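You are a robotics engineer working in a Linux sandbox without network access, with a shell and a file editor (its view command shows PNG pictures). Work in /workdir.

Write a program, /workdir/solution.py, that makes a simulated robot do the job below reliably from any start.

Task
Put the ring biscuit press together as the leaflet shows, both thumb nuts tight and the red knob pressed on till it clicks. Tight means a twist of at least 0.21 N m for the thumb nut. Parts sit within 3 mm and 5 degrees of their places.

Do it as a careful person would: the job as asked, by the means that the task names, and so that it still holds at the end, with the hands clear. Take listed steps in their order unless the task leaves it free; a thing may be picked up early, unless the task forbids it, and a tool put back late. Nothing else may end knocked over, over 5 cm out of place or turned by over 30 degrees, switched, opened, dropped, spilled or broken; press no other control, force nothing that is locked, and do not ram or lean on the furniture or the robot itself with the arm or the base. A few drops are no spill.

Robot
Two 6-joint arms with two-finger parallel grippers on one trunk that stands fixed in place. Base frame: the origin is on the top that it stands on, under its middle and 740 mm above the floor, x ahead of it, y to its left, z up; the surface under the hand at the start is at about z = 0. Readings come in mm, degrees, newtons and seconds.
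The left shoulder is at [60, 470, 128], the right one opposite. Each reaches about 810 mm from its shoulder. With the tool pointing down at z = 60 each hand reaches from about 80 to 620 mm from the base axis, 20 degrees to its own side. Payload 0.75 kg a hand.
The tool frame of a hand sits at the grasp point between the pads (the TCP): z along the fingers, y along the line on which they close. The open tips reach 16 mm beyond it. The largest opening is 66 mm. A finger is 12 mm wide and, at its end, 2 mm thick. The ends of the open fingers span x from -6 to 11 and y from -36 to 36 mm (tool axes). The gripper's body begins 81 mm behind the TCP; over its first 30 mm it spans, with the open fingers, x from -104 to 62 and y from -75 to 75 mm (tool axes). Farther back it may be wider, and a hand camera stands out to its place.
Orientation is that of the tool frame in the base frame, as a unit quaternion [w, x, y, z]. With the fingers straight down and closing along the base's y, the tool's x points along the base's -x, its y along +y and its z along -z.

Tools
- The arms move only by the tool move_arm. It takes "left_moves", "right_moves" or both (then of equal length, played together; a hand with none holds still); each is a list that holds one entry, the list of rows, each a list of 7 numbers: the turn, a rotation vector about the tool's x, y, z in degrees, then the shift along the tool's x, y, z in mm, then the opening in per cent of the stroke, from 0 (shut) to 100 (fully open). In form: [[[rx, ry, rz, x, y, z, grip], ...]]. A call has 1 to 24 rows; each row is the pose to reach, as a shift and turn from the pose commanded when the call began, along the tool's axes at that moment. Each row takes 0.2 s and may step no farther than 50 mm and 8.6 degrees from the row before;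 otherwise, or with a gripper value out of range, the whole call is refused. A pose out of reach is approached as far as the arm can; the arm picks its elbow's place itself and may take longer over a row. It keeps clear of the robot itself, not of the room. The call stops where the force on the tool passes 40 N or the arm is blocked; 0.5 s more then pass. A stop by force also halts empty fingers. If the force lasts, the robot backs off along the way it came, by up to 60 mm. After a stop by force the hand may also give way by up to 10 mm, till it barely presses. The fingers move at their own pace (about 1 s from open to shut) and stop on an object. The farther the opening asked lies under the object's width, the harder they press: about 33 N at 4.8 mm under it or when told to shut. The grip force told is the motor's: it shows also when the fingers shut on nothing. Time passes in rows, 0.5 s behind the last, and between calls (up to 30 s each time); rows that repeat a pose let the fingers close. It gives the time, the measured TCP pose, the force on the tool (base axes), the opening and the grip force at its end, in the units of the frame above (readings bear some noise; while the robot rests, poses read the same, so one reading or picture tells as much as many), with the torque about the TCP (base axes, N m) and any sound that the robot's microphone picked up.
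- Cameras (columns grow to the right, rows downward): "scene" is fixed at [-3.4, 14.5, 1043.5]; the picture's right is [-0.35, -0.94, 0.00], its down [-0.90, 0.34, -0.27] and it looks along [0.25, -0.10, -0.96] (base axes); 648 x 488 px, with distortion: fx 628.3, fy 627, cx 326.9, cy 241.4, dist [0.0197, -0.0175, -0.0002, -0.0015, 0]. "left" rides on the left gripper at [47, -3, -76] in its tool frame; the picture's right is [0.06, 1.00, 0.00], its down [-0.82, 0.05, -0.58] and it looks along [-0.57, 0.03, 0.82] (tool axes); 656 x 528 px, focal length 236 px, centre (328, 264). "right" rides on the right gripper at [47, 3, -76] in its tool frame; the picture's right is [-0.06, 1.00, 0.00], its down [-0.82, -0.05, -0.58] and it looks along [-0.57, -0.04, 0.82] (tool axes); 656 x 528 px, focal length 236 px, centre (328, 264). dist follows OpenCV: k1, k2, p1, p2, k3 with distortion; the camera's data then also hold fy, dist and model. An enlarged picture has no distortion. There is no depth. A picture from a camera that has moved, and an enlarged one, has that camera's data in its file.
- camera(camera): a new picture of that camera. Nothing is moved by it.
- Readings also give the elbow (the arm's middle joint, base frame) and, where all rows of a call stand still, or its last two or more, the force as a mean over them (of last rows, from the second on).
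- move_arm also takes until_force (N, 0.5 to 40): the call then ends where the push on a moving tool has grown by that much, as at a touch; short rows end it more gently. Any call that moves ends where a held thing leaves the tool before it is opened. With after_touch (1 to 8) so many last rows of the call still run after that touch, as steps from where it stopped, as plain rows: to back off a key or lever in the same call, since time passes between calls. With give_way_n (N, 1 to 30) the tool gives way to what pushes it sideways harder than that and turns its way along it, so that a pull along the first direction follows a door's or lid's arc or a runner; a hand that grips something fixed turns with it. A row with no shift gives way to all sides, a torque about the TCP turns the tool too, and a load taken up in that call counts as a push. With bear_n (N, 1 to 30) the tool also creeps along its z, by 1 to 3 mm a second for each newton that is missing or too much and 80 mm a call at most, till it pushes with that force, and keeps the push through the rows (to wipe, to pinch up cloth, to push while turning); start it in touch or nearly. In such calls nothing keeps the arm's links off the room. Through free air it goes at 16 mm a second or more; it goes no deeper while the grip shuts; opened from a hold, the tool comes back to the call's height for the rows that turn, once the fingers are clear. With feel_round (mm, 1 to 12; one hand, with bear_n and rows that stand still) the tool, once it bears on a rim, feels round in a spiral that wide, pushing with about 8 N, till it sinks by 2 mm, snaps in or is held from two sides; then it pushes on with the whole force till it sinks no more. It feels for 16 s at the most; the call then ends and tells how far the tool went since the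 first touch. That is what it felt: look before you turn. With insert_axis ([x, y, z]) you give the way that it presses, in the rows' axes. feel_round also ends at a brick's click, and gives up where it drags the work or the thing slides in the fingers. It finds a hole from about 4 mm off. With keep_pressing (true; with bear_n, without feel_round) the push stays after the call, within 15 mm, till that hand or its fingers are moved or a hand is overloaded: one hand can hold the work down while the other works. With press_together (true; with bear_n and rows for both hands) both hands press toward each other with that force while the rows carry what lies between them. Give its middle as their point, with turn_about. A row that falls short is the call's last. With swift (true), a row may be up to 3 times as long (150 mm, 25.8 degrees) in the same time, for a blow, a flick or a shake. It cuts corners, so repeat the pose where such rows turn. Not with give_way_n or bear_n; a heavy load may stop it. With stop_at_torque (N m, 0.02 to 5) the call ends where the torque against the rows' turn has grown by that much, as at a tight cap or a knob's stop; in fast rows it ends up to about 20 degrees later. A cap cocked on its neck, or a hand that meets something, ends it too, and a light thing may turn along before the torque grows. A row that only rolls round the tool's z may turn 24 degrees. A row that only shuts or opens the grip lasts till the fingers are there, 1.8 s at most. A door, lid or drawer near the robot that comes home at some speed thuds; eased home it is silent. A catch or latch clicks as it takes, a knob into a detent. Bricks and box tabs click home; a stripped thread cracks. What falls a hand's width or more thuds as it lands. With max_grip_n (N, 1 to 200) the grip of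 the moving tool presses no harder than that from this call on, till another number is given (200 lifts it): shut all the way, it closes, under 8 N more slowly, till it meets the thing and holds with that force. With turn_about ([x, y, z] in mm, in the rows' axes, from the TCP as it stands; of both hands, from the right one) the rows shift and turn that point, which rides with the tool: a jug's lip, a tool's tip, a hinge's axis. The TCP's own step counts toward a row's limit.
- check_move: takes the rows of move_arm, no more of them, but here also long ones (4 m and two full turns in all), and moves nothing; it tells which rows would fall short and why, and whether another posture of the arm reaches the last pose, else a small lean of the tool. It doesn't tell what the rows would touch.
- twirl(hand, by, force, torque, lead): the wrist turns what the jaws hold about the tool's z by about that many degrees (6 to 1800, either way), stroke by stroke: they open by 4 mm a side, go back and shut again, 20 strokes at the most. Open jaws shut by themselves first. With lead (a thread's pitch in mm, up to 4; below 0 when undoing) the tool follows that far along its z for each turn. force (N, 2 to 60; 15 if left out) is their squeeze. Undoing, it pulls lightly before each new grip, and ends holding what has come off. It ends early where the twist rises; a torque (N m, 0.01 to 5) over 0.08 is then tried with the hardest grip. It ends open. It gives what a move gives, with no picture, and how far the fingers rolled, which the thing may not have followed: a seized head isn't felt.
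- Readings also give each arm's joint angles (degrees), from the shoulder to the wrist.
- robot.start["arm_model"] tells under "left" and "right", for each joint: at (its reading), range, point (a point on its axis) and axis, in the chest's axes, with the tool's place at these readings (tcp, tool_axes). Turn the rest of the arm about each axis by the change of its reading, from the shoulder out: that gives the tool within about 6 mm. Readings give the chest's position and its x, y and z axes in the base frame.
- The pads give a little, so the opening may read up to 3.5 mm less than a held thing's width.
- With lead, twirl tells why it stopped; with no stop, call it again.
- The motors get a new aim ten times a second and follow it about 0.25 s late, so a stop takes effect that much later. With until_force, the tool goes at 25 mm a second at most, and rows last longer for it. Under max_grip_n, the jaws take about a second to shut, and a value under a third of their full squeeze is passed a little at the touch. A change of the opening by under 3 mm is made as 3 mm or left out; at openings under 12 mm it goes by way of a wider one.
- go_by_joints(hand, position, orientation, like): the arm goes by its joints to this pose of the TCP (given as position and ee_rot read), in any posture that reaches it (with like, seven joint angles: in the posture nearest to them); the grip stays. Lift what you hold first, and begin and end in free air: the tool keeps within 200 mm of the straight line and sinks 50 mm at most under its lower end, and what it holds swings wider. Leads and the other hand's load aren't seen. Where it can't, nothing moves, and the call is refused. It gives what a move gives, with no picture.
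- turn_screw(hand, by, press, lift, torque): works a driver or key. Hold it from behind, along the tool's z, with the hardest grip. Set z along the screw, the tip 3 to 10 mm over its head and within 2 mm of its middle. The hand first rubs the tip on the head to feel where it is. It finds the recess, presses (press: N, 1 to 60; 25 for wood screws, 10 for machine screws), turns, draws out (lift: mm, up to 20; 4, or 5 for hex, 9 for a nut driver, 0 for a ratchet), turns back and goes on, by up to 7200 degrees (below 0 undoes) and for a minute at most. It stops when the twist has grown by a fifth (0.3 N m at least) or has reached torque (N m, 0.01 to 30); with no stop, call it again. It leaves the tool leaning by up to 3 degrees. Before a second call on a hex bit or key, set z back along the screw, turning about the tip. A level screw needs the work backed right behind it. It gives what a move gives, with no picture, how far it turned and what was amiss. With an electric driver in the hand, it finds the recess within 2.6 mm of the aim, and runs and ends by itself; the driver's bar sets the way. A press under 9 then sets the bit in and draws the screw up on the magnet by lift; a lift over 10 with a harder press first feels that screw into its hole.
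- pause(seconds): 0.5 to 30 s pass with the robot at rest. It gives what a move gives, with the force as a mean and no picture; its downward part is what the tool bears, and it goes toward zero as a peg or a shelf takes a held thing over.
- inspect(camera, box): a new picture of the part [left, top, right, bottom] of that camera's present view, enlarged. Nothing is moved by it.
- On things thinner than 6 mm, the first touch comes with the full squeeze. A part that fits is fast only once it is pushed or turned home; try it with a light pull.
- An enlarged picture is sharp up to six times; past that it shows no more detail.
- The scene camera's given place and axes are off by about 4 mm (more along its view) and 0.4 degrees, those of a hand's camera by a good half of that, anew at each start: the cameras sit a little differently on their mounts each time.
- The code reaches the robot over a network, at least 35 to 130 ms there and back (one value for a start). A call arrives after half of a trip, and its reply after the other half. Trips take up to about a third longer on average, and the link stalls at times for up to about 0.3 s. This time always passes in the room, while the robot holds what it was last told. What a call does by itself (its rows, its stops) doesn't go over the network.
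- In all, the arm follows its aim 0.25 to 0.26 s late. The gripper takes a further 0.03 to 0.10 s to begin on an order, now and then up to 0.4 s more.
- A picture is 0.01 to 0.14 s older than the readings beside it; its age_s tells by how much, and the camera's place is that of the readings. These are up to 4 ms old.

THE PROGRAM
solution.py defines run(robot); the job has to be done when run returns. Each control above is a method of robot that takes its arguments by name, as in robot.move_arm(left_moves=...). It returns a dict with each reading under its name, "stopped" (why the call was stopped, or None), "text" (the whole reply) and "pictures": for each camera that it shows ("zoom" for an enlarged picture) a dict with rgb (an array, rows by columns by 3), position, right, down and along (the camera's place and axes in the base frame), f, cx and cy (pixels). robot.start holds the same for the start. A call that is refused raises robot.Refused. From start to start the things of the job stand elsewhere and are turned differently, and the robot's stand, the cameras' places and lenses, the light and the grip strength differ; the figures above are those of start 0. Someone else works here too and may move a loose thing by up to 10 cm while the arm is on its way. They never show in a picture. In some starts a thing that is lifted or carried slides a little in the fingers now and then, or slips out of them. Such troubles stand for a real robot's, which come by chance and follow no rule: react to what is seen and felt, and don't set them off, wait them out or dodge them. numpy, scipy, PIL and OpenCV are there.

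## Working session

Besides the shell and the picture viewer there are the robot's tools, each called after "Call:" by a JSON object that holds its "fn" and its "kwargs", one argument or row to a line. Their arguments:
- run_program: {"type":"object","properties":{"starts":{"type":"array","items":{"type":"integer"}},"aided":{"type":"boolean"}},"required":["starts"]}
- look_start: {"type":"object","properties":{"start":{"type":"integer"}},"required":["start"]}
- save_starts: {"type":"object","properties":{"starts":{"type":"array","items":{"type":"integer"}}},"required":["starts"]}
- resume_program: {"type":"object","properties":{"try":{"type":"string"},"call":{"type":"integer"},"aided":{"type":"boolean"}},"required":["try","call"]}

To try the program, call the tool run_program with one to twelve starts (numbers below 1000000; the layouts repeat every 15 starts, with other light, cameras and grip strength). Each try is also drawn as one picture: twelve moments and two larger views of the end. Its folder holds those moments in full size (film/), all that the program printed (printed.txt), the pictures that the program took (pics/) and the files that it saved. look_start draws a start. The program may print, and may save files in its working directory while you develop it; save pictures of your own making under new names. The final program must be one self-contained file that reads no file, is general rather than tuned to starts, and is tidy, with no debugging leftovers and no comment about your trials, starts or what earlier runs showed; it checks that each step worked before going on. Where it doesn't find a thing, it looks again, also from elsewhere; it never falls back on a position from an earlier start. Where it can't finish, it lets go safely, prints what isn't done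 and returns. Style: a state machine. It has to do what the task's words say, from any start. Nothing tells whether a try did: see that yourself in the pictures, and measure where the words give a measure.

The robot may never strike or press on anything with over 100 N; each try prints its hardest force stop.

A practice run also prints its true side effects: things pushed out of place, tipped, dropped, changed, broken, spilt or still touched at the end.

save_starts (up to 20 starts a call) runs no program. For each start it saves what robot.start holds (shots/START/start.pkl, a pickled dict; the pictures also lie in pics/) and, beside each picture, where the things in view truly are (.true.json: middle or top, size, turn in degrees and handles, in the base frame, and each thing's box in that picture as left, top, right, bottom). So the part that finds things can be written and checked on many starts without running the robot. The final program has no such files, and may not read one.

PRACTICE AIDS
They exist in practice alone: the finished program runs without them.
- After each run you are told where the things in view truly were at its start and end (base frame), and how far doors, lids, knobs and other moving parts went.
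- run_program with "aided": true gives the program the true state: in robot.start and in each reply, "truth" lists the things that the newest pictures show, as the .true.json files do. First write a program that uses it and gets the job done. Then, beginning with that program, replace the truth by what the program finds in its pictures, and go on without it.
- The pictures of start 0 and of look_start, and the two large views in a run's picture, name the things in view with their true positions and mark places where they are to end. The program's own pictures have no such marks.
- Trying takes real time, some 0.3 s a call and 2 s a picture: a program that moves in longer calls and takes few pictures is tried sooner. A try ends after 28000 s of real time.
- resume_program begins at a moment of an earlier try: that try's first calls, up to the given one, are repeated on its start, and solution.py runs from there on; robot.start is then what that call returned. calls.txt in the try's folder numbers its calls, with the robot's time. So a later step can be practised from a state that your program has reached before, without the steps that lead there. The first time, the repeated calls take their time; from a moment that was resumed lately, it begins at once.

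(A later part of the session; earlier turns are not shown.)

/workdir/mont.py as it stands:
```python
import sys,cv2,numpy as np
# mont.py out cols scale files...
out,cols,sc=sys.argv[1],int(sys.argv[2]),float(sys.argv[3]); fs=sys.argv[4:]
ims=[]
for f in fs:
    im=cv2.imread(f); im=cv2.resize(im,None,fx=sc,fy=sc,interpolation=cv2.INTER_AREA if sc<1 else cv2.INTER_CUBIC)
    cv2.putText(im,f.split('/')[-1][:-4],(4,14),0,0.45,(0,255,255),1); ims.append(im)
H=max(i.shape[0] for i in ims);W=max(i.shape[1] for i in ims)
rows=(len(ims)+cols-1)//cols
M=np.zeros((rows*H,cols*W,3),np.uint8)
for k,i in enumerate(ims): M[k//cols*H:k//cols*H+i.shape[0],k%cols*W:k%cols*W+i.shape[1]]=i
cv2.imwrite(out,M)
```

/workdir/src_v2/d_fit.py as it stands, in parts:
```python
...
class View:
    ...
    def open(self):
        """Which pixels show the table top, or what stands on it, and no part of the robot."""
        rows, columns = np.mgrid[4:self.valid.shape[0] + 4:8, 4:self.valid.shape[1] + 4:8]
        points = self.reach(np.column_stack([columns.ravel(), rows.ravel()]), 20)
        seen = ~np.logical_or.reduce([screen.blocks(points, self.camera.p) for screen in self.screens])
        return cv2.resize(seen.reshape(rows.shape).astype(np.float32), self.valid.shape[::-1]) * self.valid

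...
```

Call:
{"fn": "run_program", "kwargs": {
  "starts": [150,151,152,153,154,155,157,158,159,160,161,163]
}}

```text
start 150: the program ran to its end; ended at 1220 s after 588 calls; force stops 0; side effects: none; picture: runs/037_start150/film.png
truly, at the start (base frame, mm): press stand middle [353.0, -16.0, 100.0], turned -3.0 degrees; catch dish middle [232.0, -221.0, 17.0], turned -88.0 degrees; wide yoke middle [213.0, 261.0, 13.0], turned -80.0 degrees; die cup middle [236.0, -301.0, 20.0], turned -88.0 degrees; ring die middle [239.0, -371.0, 23.0], turned -88.0 degrees; dough barrel middle [403.0, -260.0, 52.0], turned 73.0 degrees; plunger middle [371.0, -97.0, 23.0], turned -6.0 degrees; spacer sleeve middle [364.0, 267.0, 51.0], turned -89.0 degrees; spacer sleeve middle [365.0, 207.0, 51.0], turned -89.0 degrees; narrow bridge middle [300.0, 206.0, 14.0], turned -89.0 degrees; thumb nut middle [431.0, 219.0, 8.0], turned -6.0 degrees; thumb nut middle [395.0, 108.0, 16.0], turned 163.0 degrees; palm knob middle [391.0, -370.0, 24.0], turned -174.0 degrees; press leaflet middle [577.0, -30.0, 133.0], turned -90.0 degrees; peg board middle [290.0, 191.0, 14.0], turned -89.0 degrees; draining board middle [295.0, -288.0, 8.0], turned -88.0 degrees
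truly, at the end (base frame, mm): press stand middle [354.0, -18.0, 100.0], turned -4.0 degrees; catch dish middle [355.0, -18.0, 28.0], turned 32.0 degrees; wide yoke middle [355.0, -18.0, 80.0], turned 176.0 degrees; die cup middle [355.0, -17.0, 83.0], turned 12.0 degrees; dough barrel middle [355.0, -17.0, 124.0], turned 50.0 degrees; plunger middle [355.0, -17.0, 169.0], turned -71.0 degrees; spacer sleeve middle [416.0, -22.0, 127.0], turned -110.0 degrees; spacer sleeve middle [292.0, -14.0, 127.0], turned -87.0 degrees; narrow bridge middle [354.0, -18.0, 176.0], turned -4.0 degrees; thumb nut middle [416.0, -22.0, 190.0], turned 11.0 degrees; thumb nut middle [292.0, -14.0, 190.0], turned 52.0 degrees; palm knob middle [355.0, -17.0, 237.0], turned -112.0 degrees; tea towel middle [320.0, -577.0, 22.0], its own corners [[342.0, -492.0, 1.0], [265.0, -600.0, 1.0], [273.0, -662.0, 15.0], [410.0, -521.0, 1.0]], 23% lying open; draining board middle [295.0, -288.0, 8.0], turned -88.0 degrees; peg board middle [290.0, 191.0, 14.0], turned -89.0 degrees
No way to take the plunger is seen.
A nut is tight: the twist was read as 0.41 N m.
A nut is tight: the twist was read as 0.41 N m.
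The press is put together.

start 151: the program ran to its end; ended at 856 s after 469 calls; force stops 0; side effects: none; picture: runs/037_start151/film.png
truly, at the start (base frame, mm): press stand middle [257.0, -44.0, 100.0], turned -89.0 degrees; catch dish middle [161.0, -202.0, 17.0], turned 75.0 degrees; wide yoke middle [135.0, 232.0, 11.0], turned 104.0 degrees; die cup middle [188.0, -290.0, 20.0], turned -87.0 degrees; ring die middle [191.0, -360.0, 23.0], turned -87.0 degrees; dough barrel middle [345.0, -284.0, 52.0], turned -178.0 degrees; plunger middle [420.0, -185.0, 49.0], turned 88.0 degrees; spacer sleeve middle [332.0, 295.0, 51.0], turned -90.0 degrees; spacer sleeve middle [332.0, 235.0, 51.0], turned -90.0 degrees; narrow bridge middle [249.0, 224.0, 14.0], turned -88.0 degrees; thumb nut middle [381.0, 197.0, 8.0], turned -101.0 degrees; thumb nut middle [373.0, 96.0, 8.0], turned 105.0 degrees; palm knob middle [270.0, -358.0, 24.0], turned -132.0 degrees; press leaflet middle [531.0, -28.0, 133.0], turned -91.0 degrees; peg board middle [257.0, 220.0, 14.0], turned -90.0 degrees; tea towel middle [270.0, -577.0, 22.0], its own corners [[292.0, -492.0, 1.0], [215.0, -600.0, 1.0], [223.0, -662.0, 15.0], [360.0, -521.0, 1.0]], 23% lying open
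truly, at the end (base frame, mm): press stand middle [257.0, -44.0, 100.0], turned -89.0 degrees; catch dish middle [256.0, -44.0, 28.0], turned 94.0 degrees; wide yoke middle [257.0, -44.0, 80.0], turned -89.0 degrees; die cup middle [258.0, -43.0, 83.0], turned -67.0 degrees; dough barrel middle [258.0, -44.0, 124.0], turned -153.0 degrees; plunger middle [258.0, -44.0, 169.0], turned 65.0 degrees; spacer sleeve middle [256.0, 18.0, 127.0], turned -98.0 degrees; spacer sleeve middle [258.0, -106.0, 127.0], turned -150.0 degrees; narrow bridge middle [257.0, -44.0, 176.0], turned -89.0 degrees; thumb nut middle [256.0, 18.0, 190.0], turned 175.0 degrees; thumb nut middle [258.0, -106.0, 190.0], turned 83.0 degrees; palm knob middle [258.0, -44.0, 237.0], turned -130.0 degrees; tea towel middle [270.0, -577.0, 22.0], its own corners [[292.0, -492.0, 1.0], [215.0, -600.0, 1.0], [223.0, -662.0, 15.0], [360.0, -521.0, 1.0]], 23% lying open; draining board middle [247.0, -276.0, 8.0], turned -87.0 degrees; peg board middle [256.0, 220.0, 14.0], turned -90.0 degrees
A nut is tight: the twist was read as 0.42 N m.
A nut is tight: the twist was read as 0.40 N m.
The press is put together.

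start 152: the program ran to its end; ended at 956 s after 502 calls; force stops 0; side effects: none; picture: runs/037_start152/film.png
truly, at the start (base frame, mm): press stand middle [310.0, -1.0, 100.0], turned -42.0 degrees; catch dish middle [64.0, -160.0, 9.0], turned 71.0 degrees; wide yoke middle [180.0, 209.0, 13.0], turned 92.0 degrees; die cup middle [197.0, -240.0, 20.0], turned -90.0 degrees; ring die middle [197.0, -310.0, 23.0], turned -90.0 degrees; dough barrel middle [353.0, -146.0, 52.0], turned 155.0 degrees; plunger middle [293.0, -246.0, 72.0], turned -61.0 degrees; spacer sleeve middle [332.0, 345.0, 51.0], turned -90.0 degrees; spacer sleeve middle [332.0, 285.0, 51.0], turned -90.0 degrees; narrow bridge middle [267.0, 285.0, 14.0], turned -90.0 degrees; thumb nut middle [275.0, 167.0, 16.0], turned 23.0 degrees; thumb nut middle [362.0, 170.0, 16.0], turned -31.0 degrees; palm knob middle [432.0, -235.0, 16.0], turned 93.0 degrees; press leaflet middle [527.0, 20.0, 133.0], turned -90.0 degrees; draining board middle [257.0, -230.0, 8.0], turned -90.0 degrees; peg board middle [257.0, 270.0, 14.0], turned -90.0 degrees
truly, at the end (base frame, mm): press stand middle [310.0, -2.0, 100.0], turned -42.0 degrees; catch dish middle [310.0, -1.0, 28.0], turned -48.0 degrees; wide yoke middle [310.0, -2.0, 80.0], turned -42.0 degrees; die cup middle [310.0, -1.0, 83.0], turned -53.0 degrees; dough barrel middle [311.0, -1.0, 124.0], turned -127.0 degrees; plunger middle [310.0, -2.0, 169.0], turned -83.0 degrees; spacer sleeve middle [264.0, 40.0, 127.0], turned -100.0 degrees; spacer sleeve middle [356.0, -43.0, 127.0], turned 107.0 degrees; narrow bridge middle [310.0, -2.0, 176.0], turned -42.0 degrees; thumb nut middle [264.0,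 39.0, 190.0], turned -38.0 degrees; thumb nut middle [356.0, -43.0, 190.0], turned -99.0 degrees; palm knob middle [310.0, -2.0, 237.0], turned 101.0 degrees; tea towel middle [270.0, -527.0, 22.0], its own corners [[292.0, -442.0, 1.0], [215.0, -550.0, 1.0], [223.0, -612.0, 15.0], [360.0, -471.0, 1.0]], 23% lying open; peg board middle [258.0, 270.0, 14.0], turned -90.0 degrees; draining board middle [257.0, -230.0, 8.0], turned -90.0 degrees
A nut is tight: the twist was read as 0.38 N m.
A nut is tight: the twist was read as 0.45 N m.
The press is put together.

start 153: the program ran to its end; ended at 847 s after 479 calls; force stops 0; side effects: none; picture: runs/037_start153/film.png
truly, at the start (base frame, mm): press stand middle [312.0, 37.0, 100.0], turned 177.0 degrees; catch dish middle [197.0, -160.0, 17.0], turned -90.0 degrees; wide yoke middle [136.0, 306.0, 13.0], turned 28.0 degrees; die cup middle [197.0, -240.0, 20.0], turned -90.0 degrees; ring die middle [197.0, -310.0, 23.0], turned -90.0 degrees; dough barrel middle [420.0, -242.0, 20.0], turned 92.0 degrees; plunger middle [307.0, -174.0, 72.0], turned 71.0 degrees; spacer sleeve middle [324.0, 331.0, 51.0], turned -97.0 degrees; spacer sleeve middle [317.0, 271.0, 51.0], turned -97.0 degrees; narrow bridge middle [252.0, 279.0, 14.0], turned -97.0 degrees; thumb nut middle [386.0, 201.0, 8.0], turned -22.0 degrees; thumb nut middle [361.0, 265.0, 9.0], turned -31.0 degrees; palm knob middle [391.0, -172.0, 19.0], turned -177.0 degrees; press leaflet middle [532.0, 29.0, 133.0], turned -90.0 degrees; draining board middle [257.0, -230.0, 8.0], turned -90.0 degrees; peg board middle [240.0, 266.0, 14.0], turned -97.0 degrees
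truly, at the end (base frame, mm): press stand middle [313.0, 38.0, 100.0], turned 177.0 degrees; catch dish middle [313.0, 37.0, 28.0], turned -107.0 degrees; wide yoke middle [313.0, 38.0, 80.0], turned -3.0 degrees; die cup middle [313.0, 38.0, 83.0], turned -125.0 degrees; dough barrel middle [313.0, 37.0, 124.0], turned 26.0 degrees; plunger middle [313.0, 37.0, 169.0], turned 78.0 degrees; spacer sleeve middle [250.0, 41.0, 127.0], turned -104.0 degrees; spacer sleeve middle [375.0, 34.0, 127.0], turned -109.0 degrees; narrow bridge middle [312.0, 38.0, 176.0], turned -3.0 degrees; thumb nut middle [374.0, 35.0, 190.0], turned -60.0 degrees; thumb nut middle [251.0, 41.0, 190.0], turned -113.0 degrees; palm knob middle [313.0, 37.0, 237.0], turned -46.0 degrees; tea towel middle [270.0, -527.0, 22.0], its own corners [[292.0, -442.0, 1.0], [215.0, -550.0, 1.0], [223.0, -612.0, 15.0], [360.0, -471.0, 1.0]], 23% lying open; peg board middle [240.0, 266.0, 14.0], turned -97.0 degrees; draining board middle [257.0, -230.0, 8.0], turned -90.0 degrees
A nut is tight: the twist was read as 0.35 N m.
A nut is tight: the twist was read as 0.47 N m.
The press is put together.

start 154: the program ran to its end; ended at 890 s after 474 calls; force stops 0; side effects: none; picture: runs/037_start154/film.png
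truly, at the start (base frame, mm): press stand middle [257.0, -30.0, 100.0], turned -90.0 degrees; catch dish middle [193.0, -214.0, 17.0], turned -93.0 degrees; wide yoke middle [152.0, 244.0, 13.0], turned -55.0 degrees; die cup middle [188.0, -293.0, 20.0], turned -93.0 degrees; ring die middle [184.0, -363.0, 23.0], turned -93.0 degrees; dough barrel middle [279.0, -469.0, 21.0], turned 174.0 degrees; plunger middle [350.0, -282.0, 72.0], turned 137.0 degrees; spacer sleeve middle [328.0, 329.0, 51.0], turned -88.0 degrees; spacer sleeve middle [331.0, 269.0, 51.0], turned -88.0 degrees; narrow bridge middle [266.0, 266.0, 14.0], turned -88.0 degrees; thumb nut middle [375.0, 244.0, 12.0], turned 168.0 degrees; thumb nut middle [305.0, 133.0, 11.0], turned 147.0 degrees; palm knob middle [370.0, -373.0, 19.0], turned 39.0 degrees; draining board middle [249.0, -287.0, 8.0], turned -93.0 degrees; tea towel middle [271.0, -578.0, 20.0], its own corners [[292.0, -493.0, 1.0], [215.0, -600.0, 1.0], [223.0, -662.0, 15.0], [361.0, -521.0, 1.0]], 23% lying open; peg board middle [257.0, 251.0, 14.0], turned -88.0 degrees
truly, at the end (base frame, mm): press stand middle [257.0, -30.0, 100.0], turned -90.0 degrees; catch dish middle [258.0, -30.0, 28.0], turned -105.0 degrees; wide yoke middle [257.0, -31.0, 80.0], turned 89.0 degrees; die cup middle [257.0, -31.0, 83.0], turned -23.0 degrees; dough barrel middle [257.0, -31.0, 124.0], turned 55.0 degrees; plunger middle [258.0, -30.0, 169.0], turned 158.0 degrees; spacer sleeve middle [258.0, 32.0, 127.0], turned -81.0 degrees; spacer sleeve middle [257.0, -92.0, 127.0], turned -135.0 degrees; narrow bridge middle [258.0, -31.0, 176.0], turned -90.0 degrees; thumb nut middle [258.0, 32.0, 190.0], turned 79.0 degrees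; thumb nut middle [257.0, -92.0, 190.0], turned -166.0 degrees; palm knob middle [258.0, -30.0, 237.0], turned 106.0 degrees; draining board middle [249.0, -287.0, 8.0], turned -93.0 degrees; tea towel middle [271.0, -578.0, 21.0], its own corners [[292.0, -493.0, 1.0], [215.0, -600.0, 1.0], [223.0, -662.0, 15.0], [361.0, -521.0, 1.0]], 23% lying open; peg board middle [255.0, 250.0, 14.0], turned -87.0 degrees
A nut is tight: the twist was read as 0.40 N m.
A nut is tight: the twist was read as 0.35 N m.
The press is put together.

start 155: the program ran to its end; ended at 842 s after 481 calls; force stops 0; side effects: none; picture: runs/037_start155/film.png
truly, at the start (base frame, mm): press stand middle [307.0, 62.0, 100.0], turned -89.0 degrees; catch dish middle [153.0, -106.0, 9.0], turned 97.0 degrees; wide yoke middle [285.0, 370.0, 13.0], turned 53.0 degrees; die cup middle [247.0, -190.0, 20.0], turned -90.0 degrees; ring die middle [247.0, -260.0, 23.0], turned -90.0 degrees; dough barrel middle [324.0, -109.0, 52.0], turned 140.0 degrees; plunger middle [310.0, -203.0, 72.0], turned 23.0 degrees; spacer sleeve middle [391.0, 387.0, 51.0], turned -101.0 degrees; spacer sleeve middle [379.0, 329.0, 51.0], turned -101.0 degrees; narrow bridge middle [247.0, 238.0, 14.0], turned 172.0 degrees; thumb nut middle [375.0, 278.0, 16.0], turned 79.0 degrees; thumb nut middle [353.0, 227.0, 16.0], turned 79.0 degrees; palm knob middle [457.0, -177.0, 21.0], turned -97.0 degrees; press leaflet middle [581.0, 89.0, 133.0], turned -89.0 degrees; draining board middle [307.0, -180.0, 8.0], turned -90.0 degrees; peg board middle [303.0, 328.0, 14.0], turned -101.0 degrees
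truly, at the end (base frame, mm): press stand middle [307.0, 62.0, 100.0], turned -90.0 degrees; catch dish middle [306.0, 63.0, 28.0], turned 81.0 degrees; wide yoke middle [307.0, 62.0, 80.0], turned -90.0 degrees; die cup middle [307.0, 63.0, 83.0], turned -74.0 degrees; dough barrel middle [307.0, 63.0, 124.0], turned 163.0 degrees; plunger middle [307.0, 62.0, 169.0], turned 6.0 degrees; spacer sleeve middle [306.0, 124.0, 127.0], turned -152.0 degrees; spacer sleeve middle [307.0, 0.0, 127.0], turned -135.0 degrees; narrow bridge middle [307.0, 62.0, 176.0], turned 90.0 degrees; thumb nut middle [306.0, 124.0, 190.0], turned 21.0 degrees; thumb nut middle [307.0, 0.0, 190.0], turned 19.0 degrees; palm knob middle [307.0, 62.0, 237.0], turned 6.0 degrees; tea towel middle [320.0, -477.0, 22.0], its own corners [[342.0, -392.0, 1.0], [265.0, -500.0, 1.0], [273.0, -562.0, 15.0], [410.0, -421.0, 1.0]], 23% lying open; peg board middle [303.0, 328.0, 14.0], turned -101.0 degrees; draining board middle [307.0, -180.0, 8.0], turned -90.0 degrees
A nut is tight: the twist was read as 0.39 N m.
A nut is tight: the twist was read as 0.36 N m.
The press is put together.

start 157: the program ran to its end; ended at 835 s after 469 calls; force stops 0; side effects: none; picture: runs/037_start157/film.png
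truly, at the start (base frame, mm): press stand middle [313.0, 26.0, 100.0], turned -89.0 degrees; catch dish middle [247.0, -160.0, 17.0], turned -90.0 degrees; wide yoke middle [207.0, 344.0, 13.0], turned -60.0 degrees; die cup middle [247.0, -240.0, 20.0], turned -90.0 degrees; ring die middle [112.0, -151.0, 15.0], turned -178.0 degrees; dough barrel middle [408.0, -226.0, 52.0], turned -72.0 degrees; plunger middle [272.0, -338.0, 72.0], turned -147.0 degrees; spacer sleeve middle [387.0, 348.0, 51.0], turned -91.0 degrees; spacer sleeve middle [386.0, 288.0, 51.0], turned -91.0 degrees; narrow bridge middle [305.0, 283.0, 14.0], turned -92.0 degrees; thumb nut middle [221.0, 177.0, 16.0], turned 132.0 degrees; thumb nut middle [301.0, 173.0, 16.0], turned -21.0 degrees; palm knob middle [325.0, -193.0, 24.0], turned 64.0 degrees; draining board middle [307.0, -230.0, 8.0], turned -90.0 degrees; tea towel middle [320.0, -527.0, 22.0], its own corners [[342.0, -442.0, 1.0], [265.0, -550.0, 1.0], [273.0, -612.0, 15.0], [410.0, -471.0, 1.0]], 23% lying open; press leaflet middle [581.0, 15.0, 133.0], turned -90.0 degrees
truly, at the end (base frame, mm): press stand middle [313.0, 26.0, 100.0], turned -88.0 degrees; catch dish middle [313.0, 27.0, 28.0], turned -67.0 degrees; wide yoke middle [313.0, 26.0, 80.0], turned 92.0 degrees; die cup middle [314.0, 26.0, 83.0], turned -78.0 degrees; dough barrel middle [314.0, 27.0, 124.0], turned -50.0 degrees; plunger middle [314.0, 26.0, 169.0], turned -160.0 degrees; spacer sleeve middle [315.0, -37.0, 127.0], turned -57.0 degrees; spacer sleeve middle [311.0, 87.0, 127.0], turned -113.0 degrees; narrow bridge middle [313.0, 26.0, 176.0], turned -89.0 degrees; thumb nut middle [315.0, -36.0, 190.0], turned 101.0 degrees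; thumb nut middle [311.0, 88.0, 190.0], turned -78.0 degrees; palm knob middle [314.0, 26.0, 237.0], turned 104.0 degrees; tea towel middle [320.0, -527.0, 22.0], its own corners [[342.0, -442.0, 1.0], [265.0, -550.0, 1.0], [273.0, -612.0, 15.0], [410.0, -471.0, 1.0]], 23% lying open; peg board middle [310.0, 275.0, 14.0], turned -91.0 degrees; draining board middle [307.0, -230.0, 8.0], turned -90.0 degrees
A nut is tight: the twist was read as 0.35 N m.
A nut is tight: the twist was read as 0.37 N m.
The press is put together.

start 158: the program ran to its end; ended at 930 s after 518 calls; force stops 0; side effects: none; picture: runs/037_start158/film.png
truly, at the start (base frame, mm): press stand middle [394.0, 24.0, 100.0], turned -85.0 degrees; catch dish middle [297.0, -160.0, 17.0], turned -90.0 degrees; wide yoke middle [242.0, 372.0, 12.0], turned 144.0 degrees; die cup middle [297.0, -240.0, 20.0], turned -90.0 degrees; ring die middle [297.0, -310.0, 23.0], turned -90.0 degrees; dough barrel middle [404.0, -147.0, 52.0], turned 3.0 degrees; plunger middle [560.0, -286.0, 12.0], turned -89.0 degrees; spacer sleeve middle [430.0, 352.0, 51.0], turned -91.0 degrees; spacer sleeve middle [429.0, 292.0, 51.0], turned -91.0 degrees; narrow bridge middle [237.0, 264.0, 13.0], turned 8.0 degrees; thumb nut middle [249.0, 184.0, 16.0], turned 60.0 degrees; thumb nut middle [474.0, 196.0, 11.0], turned -49.0 degrees; palm knob middle [436.0, -218.0, 24.0], turned -30.0 degrees; draining board middle [357.0, -230.0, 8.0], turned -90.0 degrees; peg board middle [354.0, 278.0, 14.0], turned -91.0 degrees; tea towel middle [370.0, -527.0, 22.0], its own corners [[392.0, -442.0, 1.0], [315.0, -550.0, 1.0], [323.0, -612.0, 15.0], [460.0, -471.0, 1.0]], 23%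 lying open
truly, at the end (base frame, mm): press stand middle [395.0, 25.0, 100.0], turned -86.0 degrees; catch dish middle [395.0, 25.0, 28.0], turned -52.0 degrees; wide yoke middle [395.0, 25.0, 80.0], turned -86.0 degrees; die cup middle [395.0, 25.0, 83.0], turned 170.0 degrees; ring die middle [395.0, 24.0, 90.0], turned -159.0 degrees; dough barrel middle [395.0, 25.0, 124.0], turned 23.0 degrees; plunger middle [396.0, 25.0, 169.0], turned -112.0 degrees; spacer sleeve middle [390.0, 86.0, 127.0], turned -130.0 degrees; spacer sleeve middle [399.0, -38.0, 127.0], turned -170.0 degrees; narrow bridge middle [395.0, 24.0, 176.0], turned -86.0 degrees; thumb nut middle [390.0, 86.0, 190.0], turned 7.0 degrees; thumb nut middle [399.0, -37.0, 190.0], turned -118.0 degrees; palm knob middle [396.0, 25.0, 237.0], turned -26.0 degrees; tea towel middle [370.0, -527.0, 22.0], its own corners [[392.0, -442.0, 1.0], [315.0, -550.0, 1.0], [323.0, -612.0, 15.0], [460.0, -471.0, 1.0]], 23% lying open; peg board middle [354.0, 278.0, 14.0], turned -91.0 degrees; draining board middle [357.0, -230.0, 8.0], turned -90.0 degrees
A nut is tight: the twist was read as 0.37 N m.
A nut is tight: the twist was read as 0.41 N m.
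The press is put together.

start 159: the program ran to its end; ended at 946 s after 531 calls; force stops 0; side effects: none; picture: runs/037_start159/film.png
truly, at the start (base frame, mm): press stand middle [395.0, 12.0, 100.0], turned -109.0 degrees; catch dish middle [290.0, -166.0, 17.0], turned -88.0 degrees; wide yoke middle [252.0, 346.0, 13.0], turned 44.0 degrees; die cup middle [293.0, -245.0, 20.0], turned -88.0 degrees; ring die middle [296.0, -315.0, 23.0], turned -88.0 degrees; dough barrel middle [509.0, -221.0, 20.0], turned 77.0 degrees; plunger middle [362.0, -171.0, 72.0], turned 177.0 degrees; spacer sleeve middle [432.0, 345.0, 51.0], turned -90.0 degrees; spacer sleeve middle [432.0, 285.0, 51.0], turned -90.0 degrees; narrow bridge middle [367.0, 285.0, 14.0], turned -90.0 degrees; thumb nut middle [342.0, 162.0, 16.0], turned 126.0 degrees; thumb nut middle [475.0, 223.0, 12.0], turned 173.0 degrees; palm knob middle [363.0, -312.0, 24.0], turned 9.0 degrees; draining board middle [352.0, -233.0, 8.0], turned -88.0 degrees; peg board middle [357.0, 270.0, 14.0], turned -90.0 degrees; press leaflet middle [631.0, 22.0, 133.0], turned -89.0 degrees
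truly, at the end (base frame, mm): press stand middle [395.0, 12.0, 100.0], turned -109.0 degrees; catch dish middle [395.0, 13.0, 28.0], turned -71.0 degrees; wide yoke middle [395.0, 12.0, 80.0], turned 71.0 degrees; die cup middle [396.0, 12.0, 83.0], turned -58.0 degrees; dough barrel middle [395.0, 12.0, 124.0], turned 151.0 degrees; plunger middle [395.0, 12.0, 169.0], turned 171.0 degrees; spacer sleeve middle [415.0, 70.0, 127.0], turned -99.0 degrees; spacer sleeve middle [375.0, -47.0, 127.0], turned -139.0 degrees; narrow bridge middle [395.0, 12.0, 176.0], turned 71.0 degrees; thumb nut middle [374.0, -46.0, 190.0], turned 148.0 degrees; thumb nut middle [416.0, 71.0, 190.0], turned 81.0 degrees; palm knob middle [395.0, 12.0, 237.0], turned 72.0 degrees; tea towel middle [370.0, -527.0, 22.0], its own corners [[392.0, -442.0, 1.0], [315.0, -550.0, 1.0], [323.0, -612.0, 15.0], [460.0, -471.0, 1.0]], 23% lying open; peg board middle [356.0, 270.0, 14.0], turned -90.0 degrees; draining board middle [352.0, -233.0, 8.0], turned -88.0 degrees
A nut is tight: the twist was read as 0.40 N m.
A nut is tight: the twist was read as 0.35 N m.
The press is put together.

start 160: the program ran to its end; ended at 955 s after 505 calls; force stops 0; side effects: none; picture: runs/037_start160/film.png
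truly, at the start (base frame, mm): press stand middle [317.0, 51.0, 100.0], turned -91.0 degrees; catch dish middle [243.0, -109.0, 17.0], turned -91.0 degrees; wide yoke middle [213.0, 354.0, 13.0], turned -93.0 degrees; die cup middle [241.0, -189.0, 20.0], turned -91.0 degrees; ring die middle [237.0, -298.0, 21.0], turned 179.0 degrees; dough barrel middle [323.0, -131.0, 52.0], turned 139.0 degrees; plunger middle [507.0, -201.0, 12.0], turned 80.0 degrees; spacer sleeve middle [359.0, 406.0, 51.0], turned -93.0 degrees; spacer sleeve middle [355.0, 346.0, 51.0], turned -93.0 degrees; narrow bridge middle [291.0, 350.0, 14.0], turned -93.0 degrees; thumb nut middle [271.0, 238.0, 16.0], turned -41.0 degrees; thumb nut middle [399.0, 226.0, 14.0], turned -91.0 degrees; palm knob middle [429.0, -64.0, 16.0], turned -25.0 degrees; draining board middle [301.0, -181.0, 8.0], turned -91.0 degrees; press leaflet middle [579.0, 84.0, 133.0], turned -89.0 degrees; peg board middle [280.0, 335.0, 14.0], turned -93.0 degrees
truly, at the end (base frame, mm): press stand middle [317.0, 51.0, 100.0], turned -91.0 degrees; catch dish middle [318.0, 51.0, 28.0], turned -49.0 degrees; wide yoke middle [318.0, 51.0, 80.0], turned 89.0 degrees; die cup middle [318.0, 50.0, 83.0], turned 149.0 degrees; dough barrel middle [318.0, 50.0, 124.0], turned 147.0 degrees; plunger middle [318.0, 49.0, 169.0], turned 107.0 degrees; spacer sleeve middle [316.0, -11.0, 127.0], turned -81.0 degrees; spacer sleeve middle [319.0, 113.0, 127.0], turned -123.0 degrees; narrow bridge middle [317.0, 50.0, 176.0], turned -92.0 degrees; thumb nut middle [319.0, 113.0, 190.0], turned -40.0 degrees; thumb nut middle [316.0, -11.0, 190.0], turned -90.0 degrees; palm knob middle [318.0, 49.0, 237.0], turned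 -17.0 degrees; tea towel middle [320.0, -477.0, 22.0], its own corners [[342.0, -392.0, 1.0], [265.0, -500.0, 1.0], [273.0, -562.0, 15.0], [410.0, -421.0, 1.0]], 23% lying open; peg board middle [280.0, 335.0, 14.0], turned -94.0 degrees; draining board middle [301.0, -181.0, 8.0], turned -91.0 degrees
A nut is tight: the twist was read as 0.43 N m.
A nut is tight: the twist was read as 0.52 N m.
The press is put together.

start 161: the program ran to its end; ended at 888 s after 477 calls; force stops 0; side effects: none; picture: runs/037_start161/film.png
truly, at the start (base frame, mm): press stand middle [261.0, 42.0, 100.0], turned -85.0 degrees; catch dish middle [197.0, -160.0, 17.0], turned -90.0 degrees; wide yoke middle [159.0, 249.0, 13.0], turned -124.0 degrees; die cup middle [197.0, -240.0, 20.0], turned -90.0 degrees; ring die middle [184.0, -351.0, 20.0], turned -49.0 degrees; dough barrel middle [354.0, -197.0, 52.0], turned 10.0 degrees; plunger middle [315.0, -136.0, 72.0], turned 20.0 degrees; spacer sleeve middle [332.0, 345.0, 51.0], turned -90.0 degrees; spacer sleeve middle [332.0, 285.0, 51.0], turned -90.0 degrees; narrow bridge middle [269.0, 386.0, 13.0], turned -91.0 degrees; thumb nut middle [376.0, 191.0, 11.0], turned 104.0 degrees; thumb nut middle [378.0, 361.0, 9.0], turned -130.0 degrees; palm knob middle [267.0, -321.0, 24.0], turned 124.0 degrees; press leaflet middle [527.0, 20.0, 133.0], turned -90.0 degrees; draining board middle [257.0, -230.0, 8.0], turned -90.0 degrees; peg board middle [257.0, 270.0, 14.0], turned -90.0 degrees
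truly, at the end (base frame, mm): press stand middle [261.0, 42.0, 100.0], turned -86.0 degrees; catch dish middle [261.0, 42.0, 28.0], turned 163.0 degrees; wide yoke middle [262.0, 41.0, 80.0], turned -86.0 degrees; die cup middle [262.0, 41.0, 83.0], turned -84.0 degrees; dough barrel middle [262.0, 41.0, 124.0], turned 27.0 degrees; plunger middle [262.0, 41.0, 169.0], turned 39.0 degrees; spacer sleeve middle [256.0, 103.0, 127.0], turned -98.0 degrees; spacer sleeve middle [266.0, -21.0, 127.0], turned -116.0 degrees; narrow bridge middle [262.0, 41.0, 176.0], turned -86.0 degrees; thumb nut middle [266.0, -20.0, 190.0], turned -175.0 degrees; thumb nut middle [256.0, 103.0, 190.0], turned 156.0 degrees; palm knob middle [262.0, 41.0, 237.0], turned 137.0 degrees; tea towel middle [270.0, -527.0, 22.0], its own corners [[292.0, -442.0, 1.0], [215.0, -550.0, 1.0], [223.0, -612.0, 15.0], [360.0, -471.0, 1.0]], 23% lying open; peg board middle [257.0, 270.0, 14.0], turned -90.0 degrees; draining board middle [257.0, -230.0, 8.0], turned -90.0 degrees
A nut is tight: the twist was read as 0.42 N m.
A nut is tight: the twist was read as 0.45 N m.
The press is put together.

start 163: the program ran to its end; ended at 894 s after 508 calls; force stops 0; side effects: none; picture: runs/037_start163/film.png
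truly, at the start (base frame, mm): press stand middle [358.0, 72.0, 100.0], turned 161.0 degrees; catch dish middle [153.0, -101.0, 9.0], turned 39.0 degrees; wide yoke middle [239.0, 416.0, 13.0], turned -81.0 degrees; die cup middle [247.0, -190.0, 20.0], turned -90.0 degrees; ring die middle [240.0, -315.0, 15.0], turned 45.0 degrees; dough barrel middle [465.0, -71.0, 42.0], turned -149.0 degrees; plunger middle [408.0, -180.0, 72.0], turned -108.0 degrees; spacer sleeve middle [379.0, 394.0, 51.0], turned -91.0 degrees; spacer sleeve middle [378.0, 334.0, 51.0], turned -91.0 degrees; narrow bridge middle [322.0, 308.0, 14.0], turned -87.0 degrees; thumb nut middle [233.0, 223.0, 16.0], turned 51.0 degrees; thumb nut middle [407.0, 280.0, 16.0], turned 46.0 degrees; palm knob middle [411.0, -284.0, 24.0], turned 70.0 degrees; press leaflet middle [578.0, 70.0, 133.0], turned -90.0 degrees; draining board middle [307.0, -180.0, 8.0], turned -90.0 degrees; peg board middle [303.0, 320.0, 14.0], turned -91.0 degrees
truly, at the end (base frame, mm): press stand middle [358.0, 72.0, 100.0], turned 161.0 degrees; catch dish middle [358.0, 72.0, 28.0], turned 89.0 degrees; wide yoke middle [358.0, 72.0, 80.0], turned 161.0 degrees; die cup middle [358.0, 71.0, 82.0], turned 0.0 degrees; dough barrel middle [359.0, 71.0, 124.0], turned -83.0 degrees; plunger middle [359.0, 71.0, 169.0], turned -111.0 degrees; spacer sleeve middle [299.0, 91.0, 127.0], turned -142.0 degrees; spacer sleeve middle [417.0, 52.0, 127.0], turned 158.0 degrees; narrow bridge middle [358.0, 72.0, 176.0], turned -19.0 degrees; thumb nut middle [299.0, 92.0, 190.0], turned -1.0 degrees; thumb nut middle [417.0, 52.0, 190.0], turned -111.0 degrees; palm knob middle [359.0, 71.0, 237.0], turned 128.0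 degrees; tea towel middle [320.0, -477.0, 22.0], its own corners [[342.0, -392.0, 1.0], [265.0, -500.0, 1.0], [273.0, -562.0, 15.0], [410.0, -421.0, 1.0]], 23% lying open; peg board middle [306.0, 320.0, 14.0], turned -91.0 degrees; draining board middle [307.0, -180.0, 8.0], turned -90.0 degrees
A nut is tight: the twist was read as 0.33 N m.
A nut is tight: the twist was read as 0.38 N m.
The press is put together.
```

```bash
cd /workdir && ls runs/037_start150 runs/037_start150/film | head -40; tail -12 runs/037_start150/calls.txt | cut -c1-260; for d in runs/037_start*; do echo $d $(grep -c -i -E "snap|click" $d/calls.txt) $(grep -c -i -E "thud|crack" $d/calls.txt) $(grep -c Trouble $d/printed.txt); done; md5sum solution.py; sed -n 420,700p src/x_job.py | grep -n -A32 "def press_knob"
```

```text
runs/037_start150:
calls.txt
film
film.png
pics
printed.txt
solution.py

runs/037_start150/film:
00_0s.png
01_57s.png
02_91s.png
03_151s.png
04_222s.png
05_304s.png
06_398s.png
07_525s.png
08_652s.png
09_805s.png
10_994s.png
11_1220s.png
577 1197.5 s move_arm
578 1198.8 s move_arm
579 1200.2 s move_arm
580 1201.6 s move_arm
581 1203.0 s move_arm
582 1204.4 s move_arm
583 1205.8 s move_arm
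584 1207.2 s move_arm
585 1208.7 s move_arm
586 1210.1 s move_arm
587 1214.6 s move_arm
588 1220.3 s move_arm
runs/037_start150 0 0 0
runs/037_start151 0 0 0
runs/037_start152 0 0 0
runs/037_start153 0 0 0
runs/037_start154 0 0 0
runs/037_start155 0 0 0
runs/037_start157 0 0 0
runs/037_start158 0 0 0
runs/037_start159 0 0 0
runs/037_start160 0 0 0
runs/037_start161 0 0 0
runs/037_start163 0 0 0
3a1cbfd2646672396cb5c9305e04a21b  solution.py
210:    def press_knob(self):
211-        """Push on the knob with the shut fingertips, ever harder, till it is heard to snap on."""
212-        knob = self.world.placed[self.step]
213-        if 'snap' not in self.rig.sounds:
214-            arm, touch = plan_push(self.world, self.rig.arms, knob, knob.pose(Z * knob.shape.high[2]))
215-            self.arm, arm.opening = arm, 0
216-            self.come_to(touch.shifted(25 * Z), [touch])
217-            arm.settle(touch.shifted(7 * Z), within=2, tries=2)
218-            for depth in np.arange(2, 45, 4.0):
219-                stopped = arm.follow(touch.shifted(np.outer([2 - depth, -depth], Z)), free=False, hold=2)
220-                if stopped or 'snap' in self.rig.sounds or arm.force[2] > 33:
221-                    break
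222-            arm.line(touch.shifted(35 * Z), free=False)
223-        if 'snap' not in self.rig.sounds:
224-            raise Trouble('it did not click')
225-        return self.tick_off
226-
227-    # ------------------------------------------------------------ states: trouble and the end
228-
229-    def recover(self):
230-        """Put down what is still held, and look afresh."""
231-        arm = self.arm
232-        if arm and arm.holding:
233-            self.rescues += 1
234-            if self.rescues > 3:
235-                return self.abandon
236-            if self.rescues == 2 or self.world.on_stand(arm.load):
237-                self.lift()
238-            return self.set_aside
239-        if arm and (arm.held or arm.opening == 0):
240-            arm.grip(gape(arm.held.kind, 8) if arm.held else Turning.GAPE)
241-            arm.held = None
242-        for arm in self.rig.arms:
```

View /workdir/runs/037_start150/film.png

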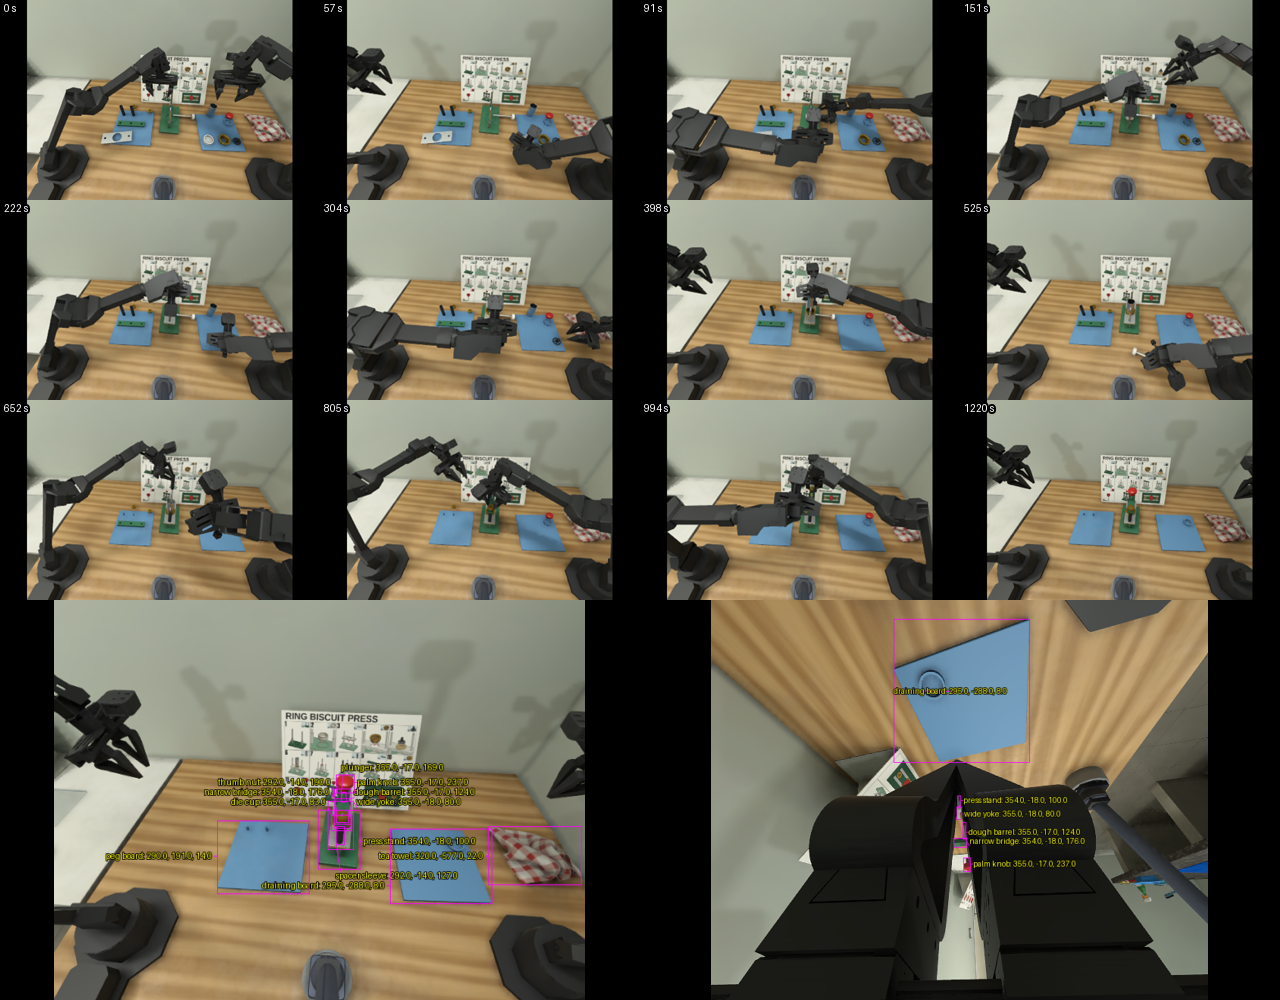

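```bash
cd /workdir && python3 mont.py /workdir/ends_037.png 4 0.7 $(for d in runs/037_start*; do ls $d/film/11_*; done) && python3 -c "
from PIL import Image; print(Image.open('/workdir/ends_037.png').size)"
```

```text
(1792, 840)
```

View /workdir/ends_037.png

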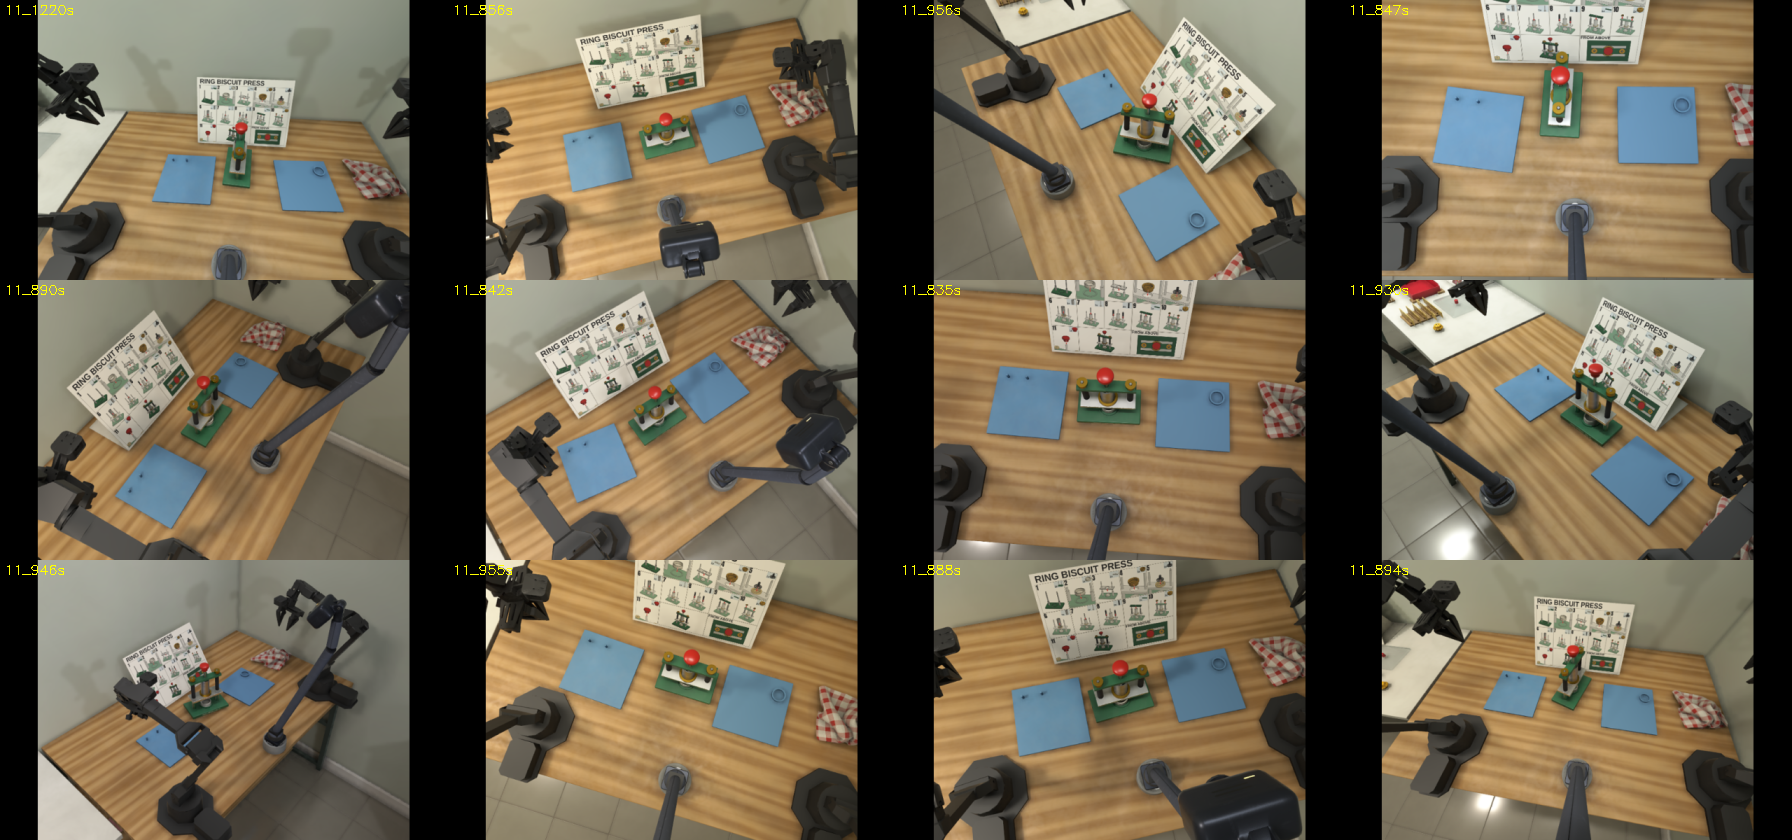

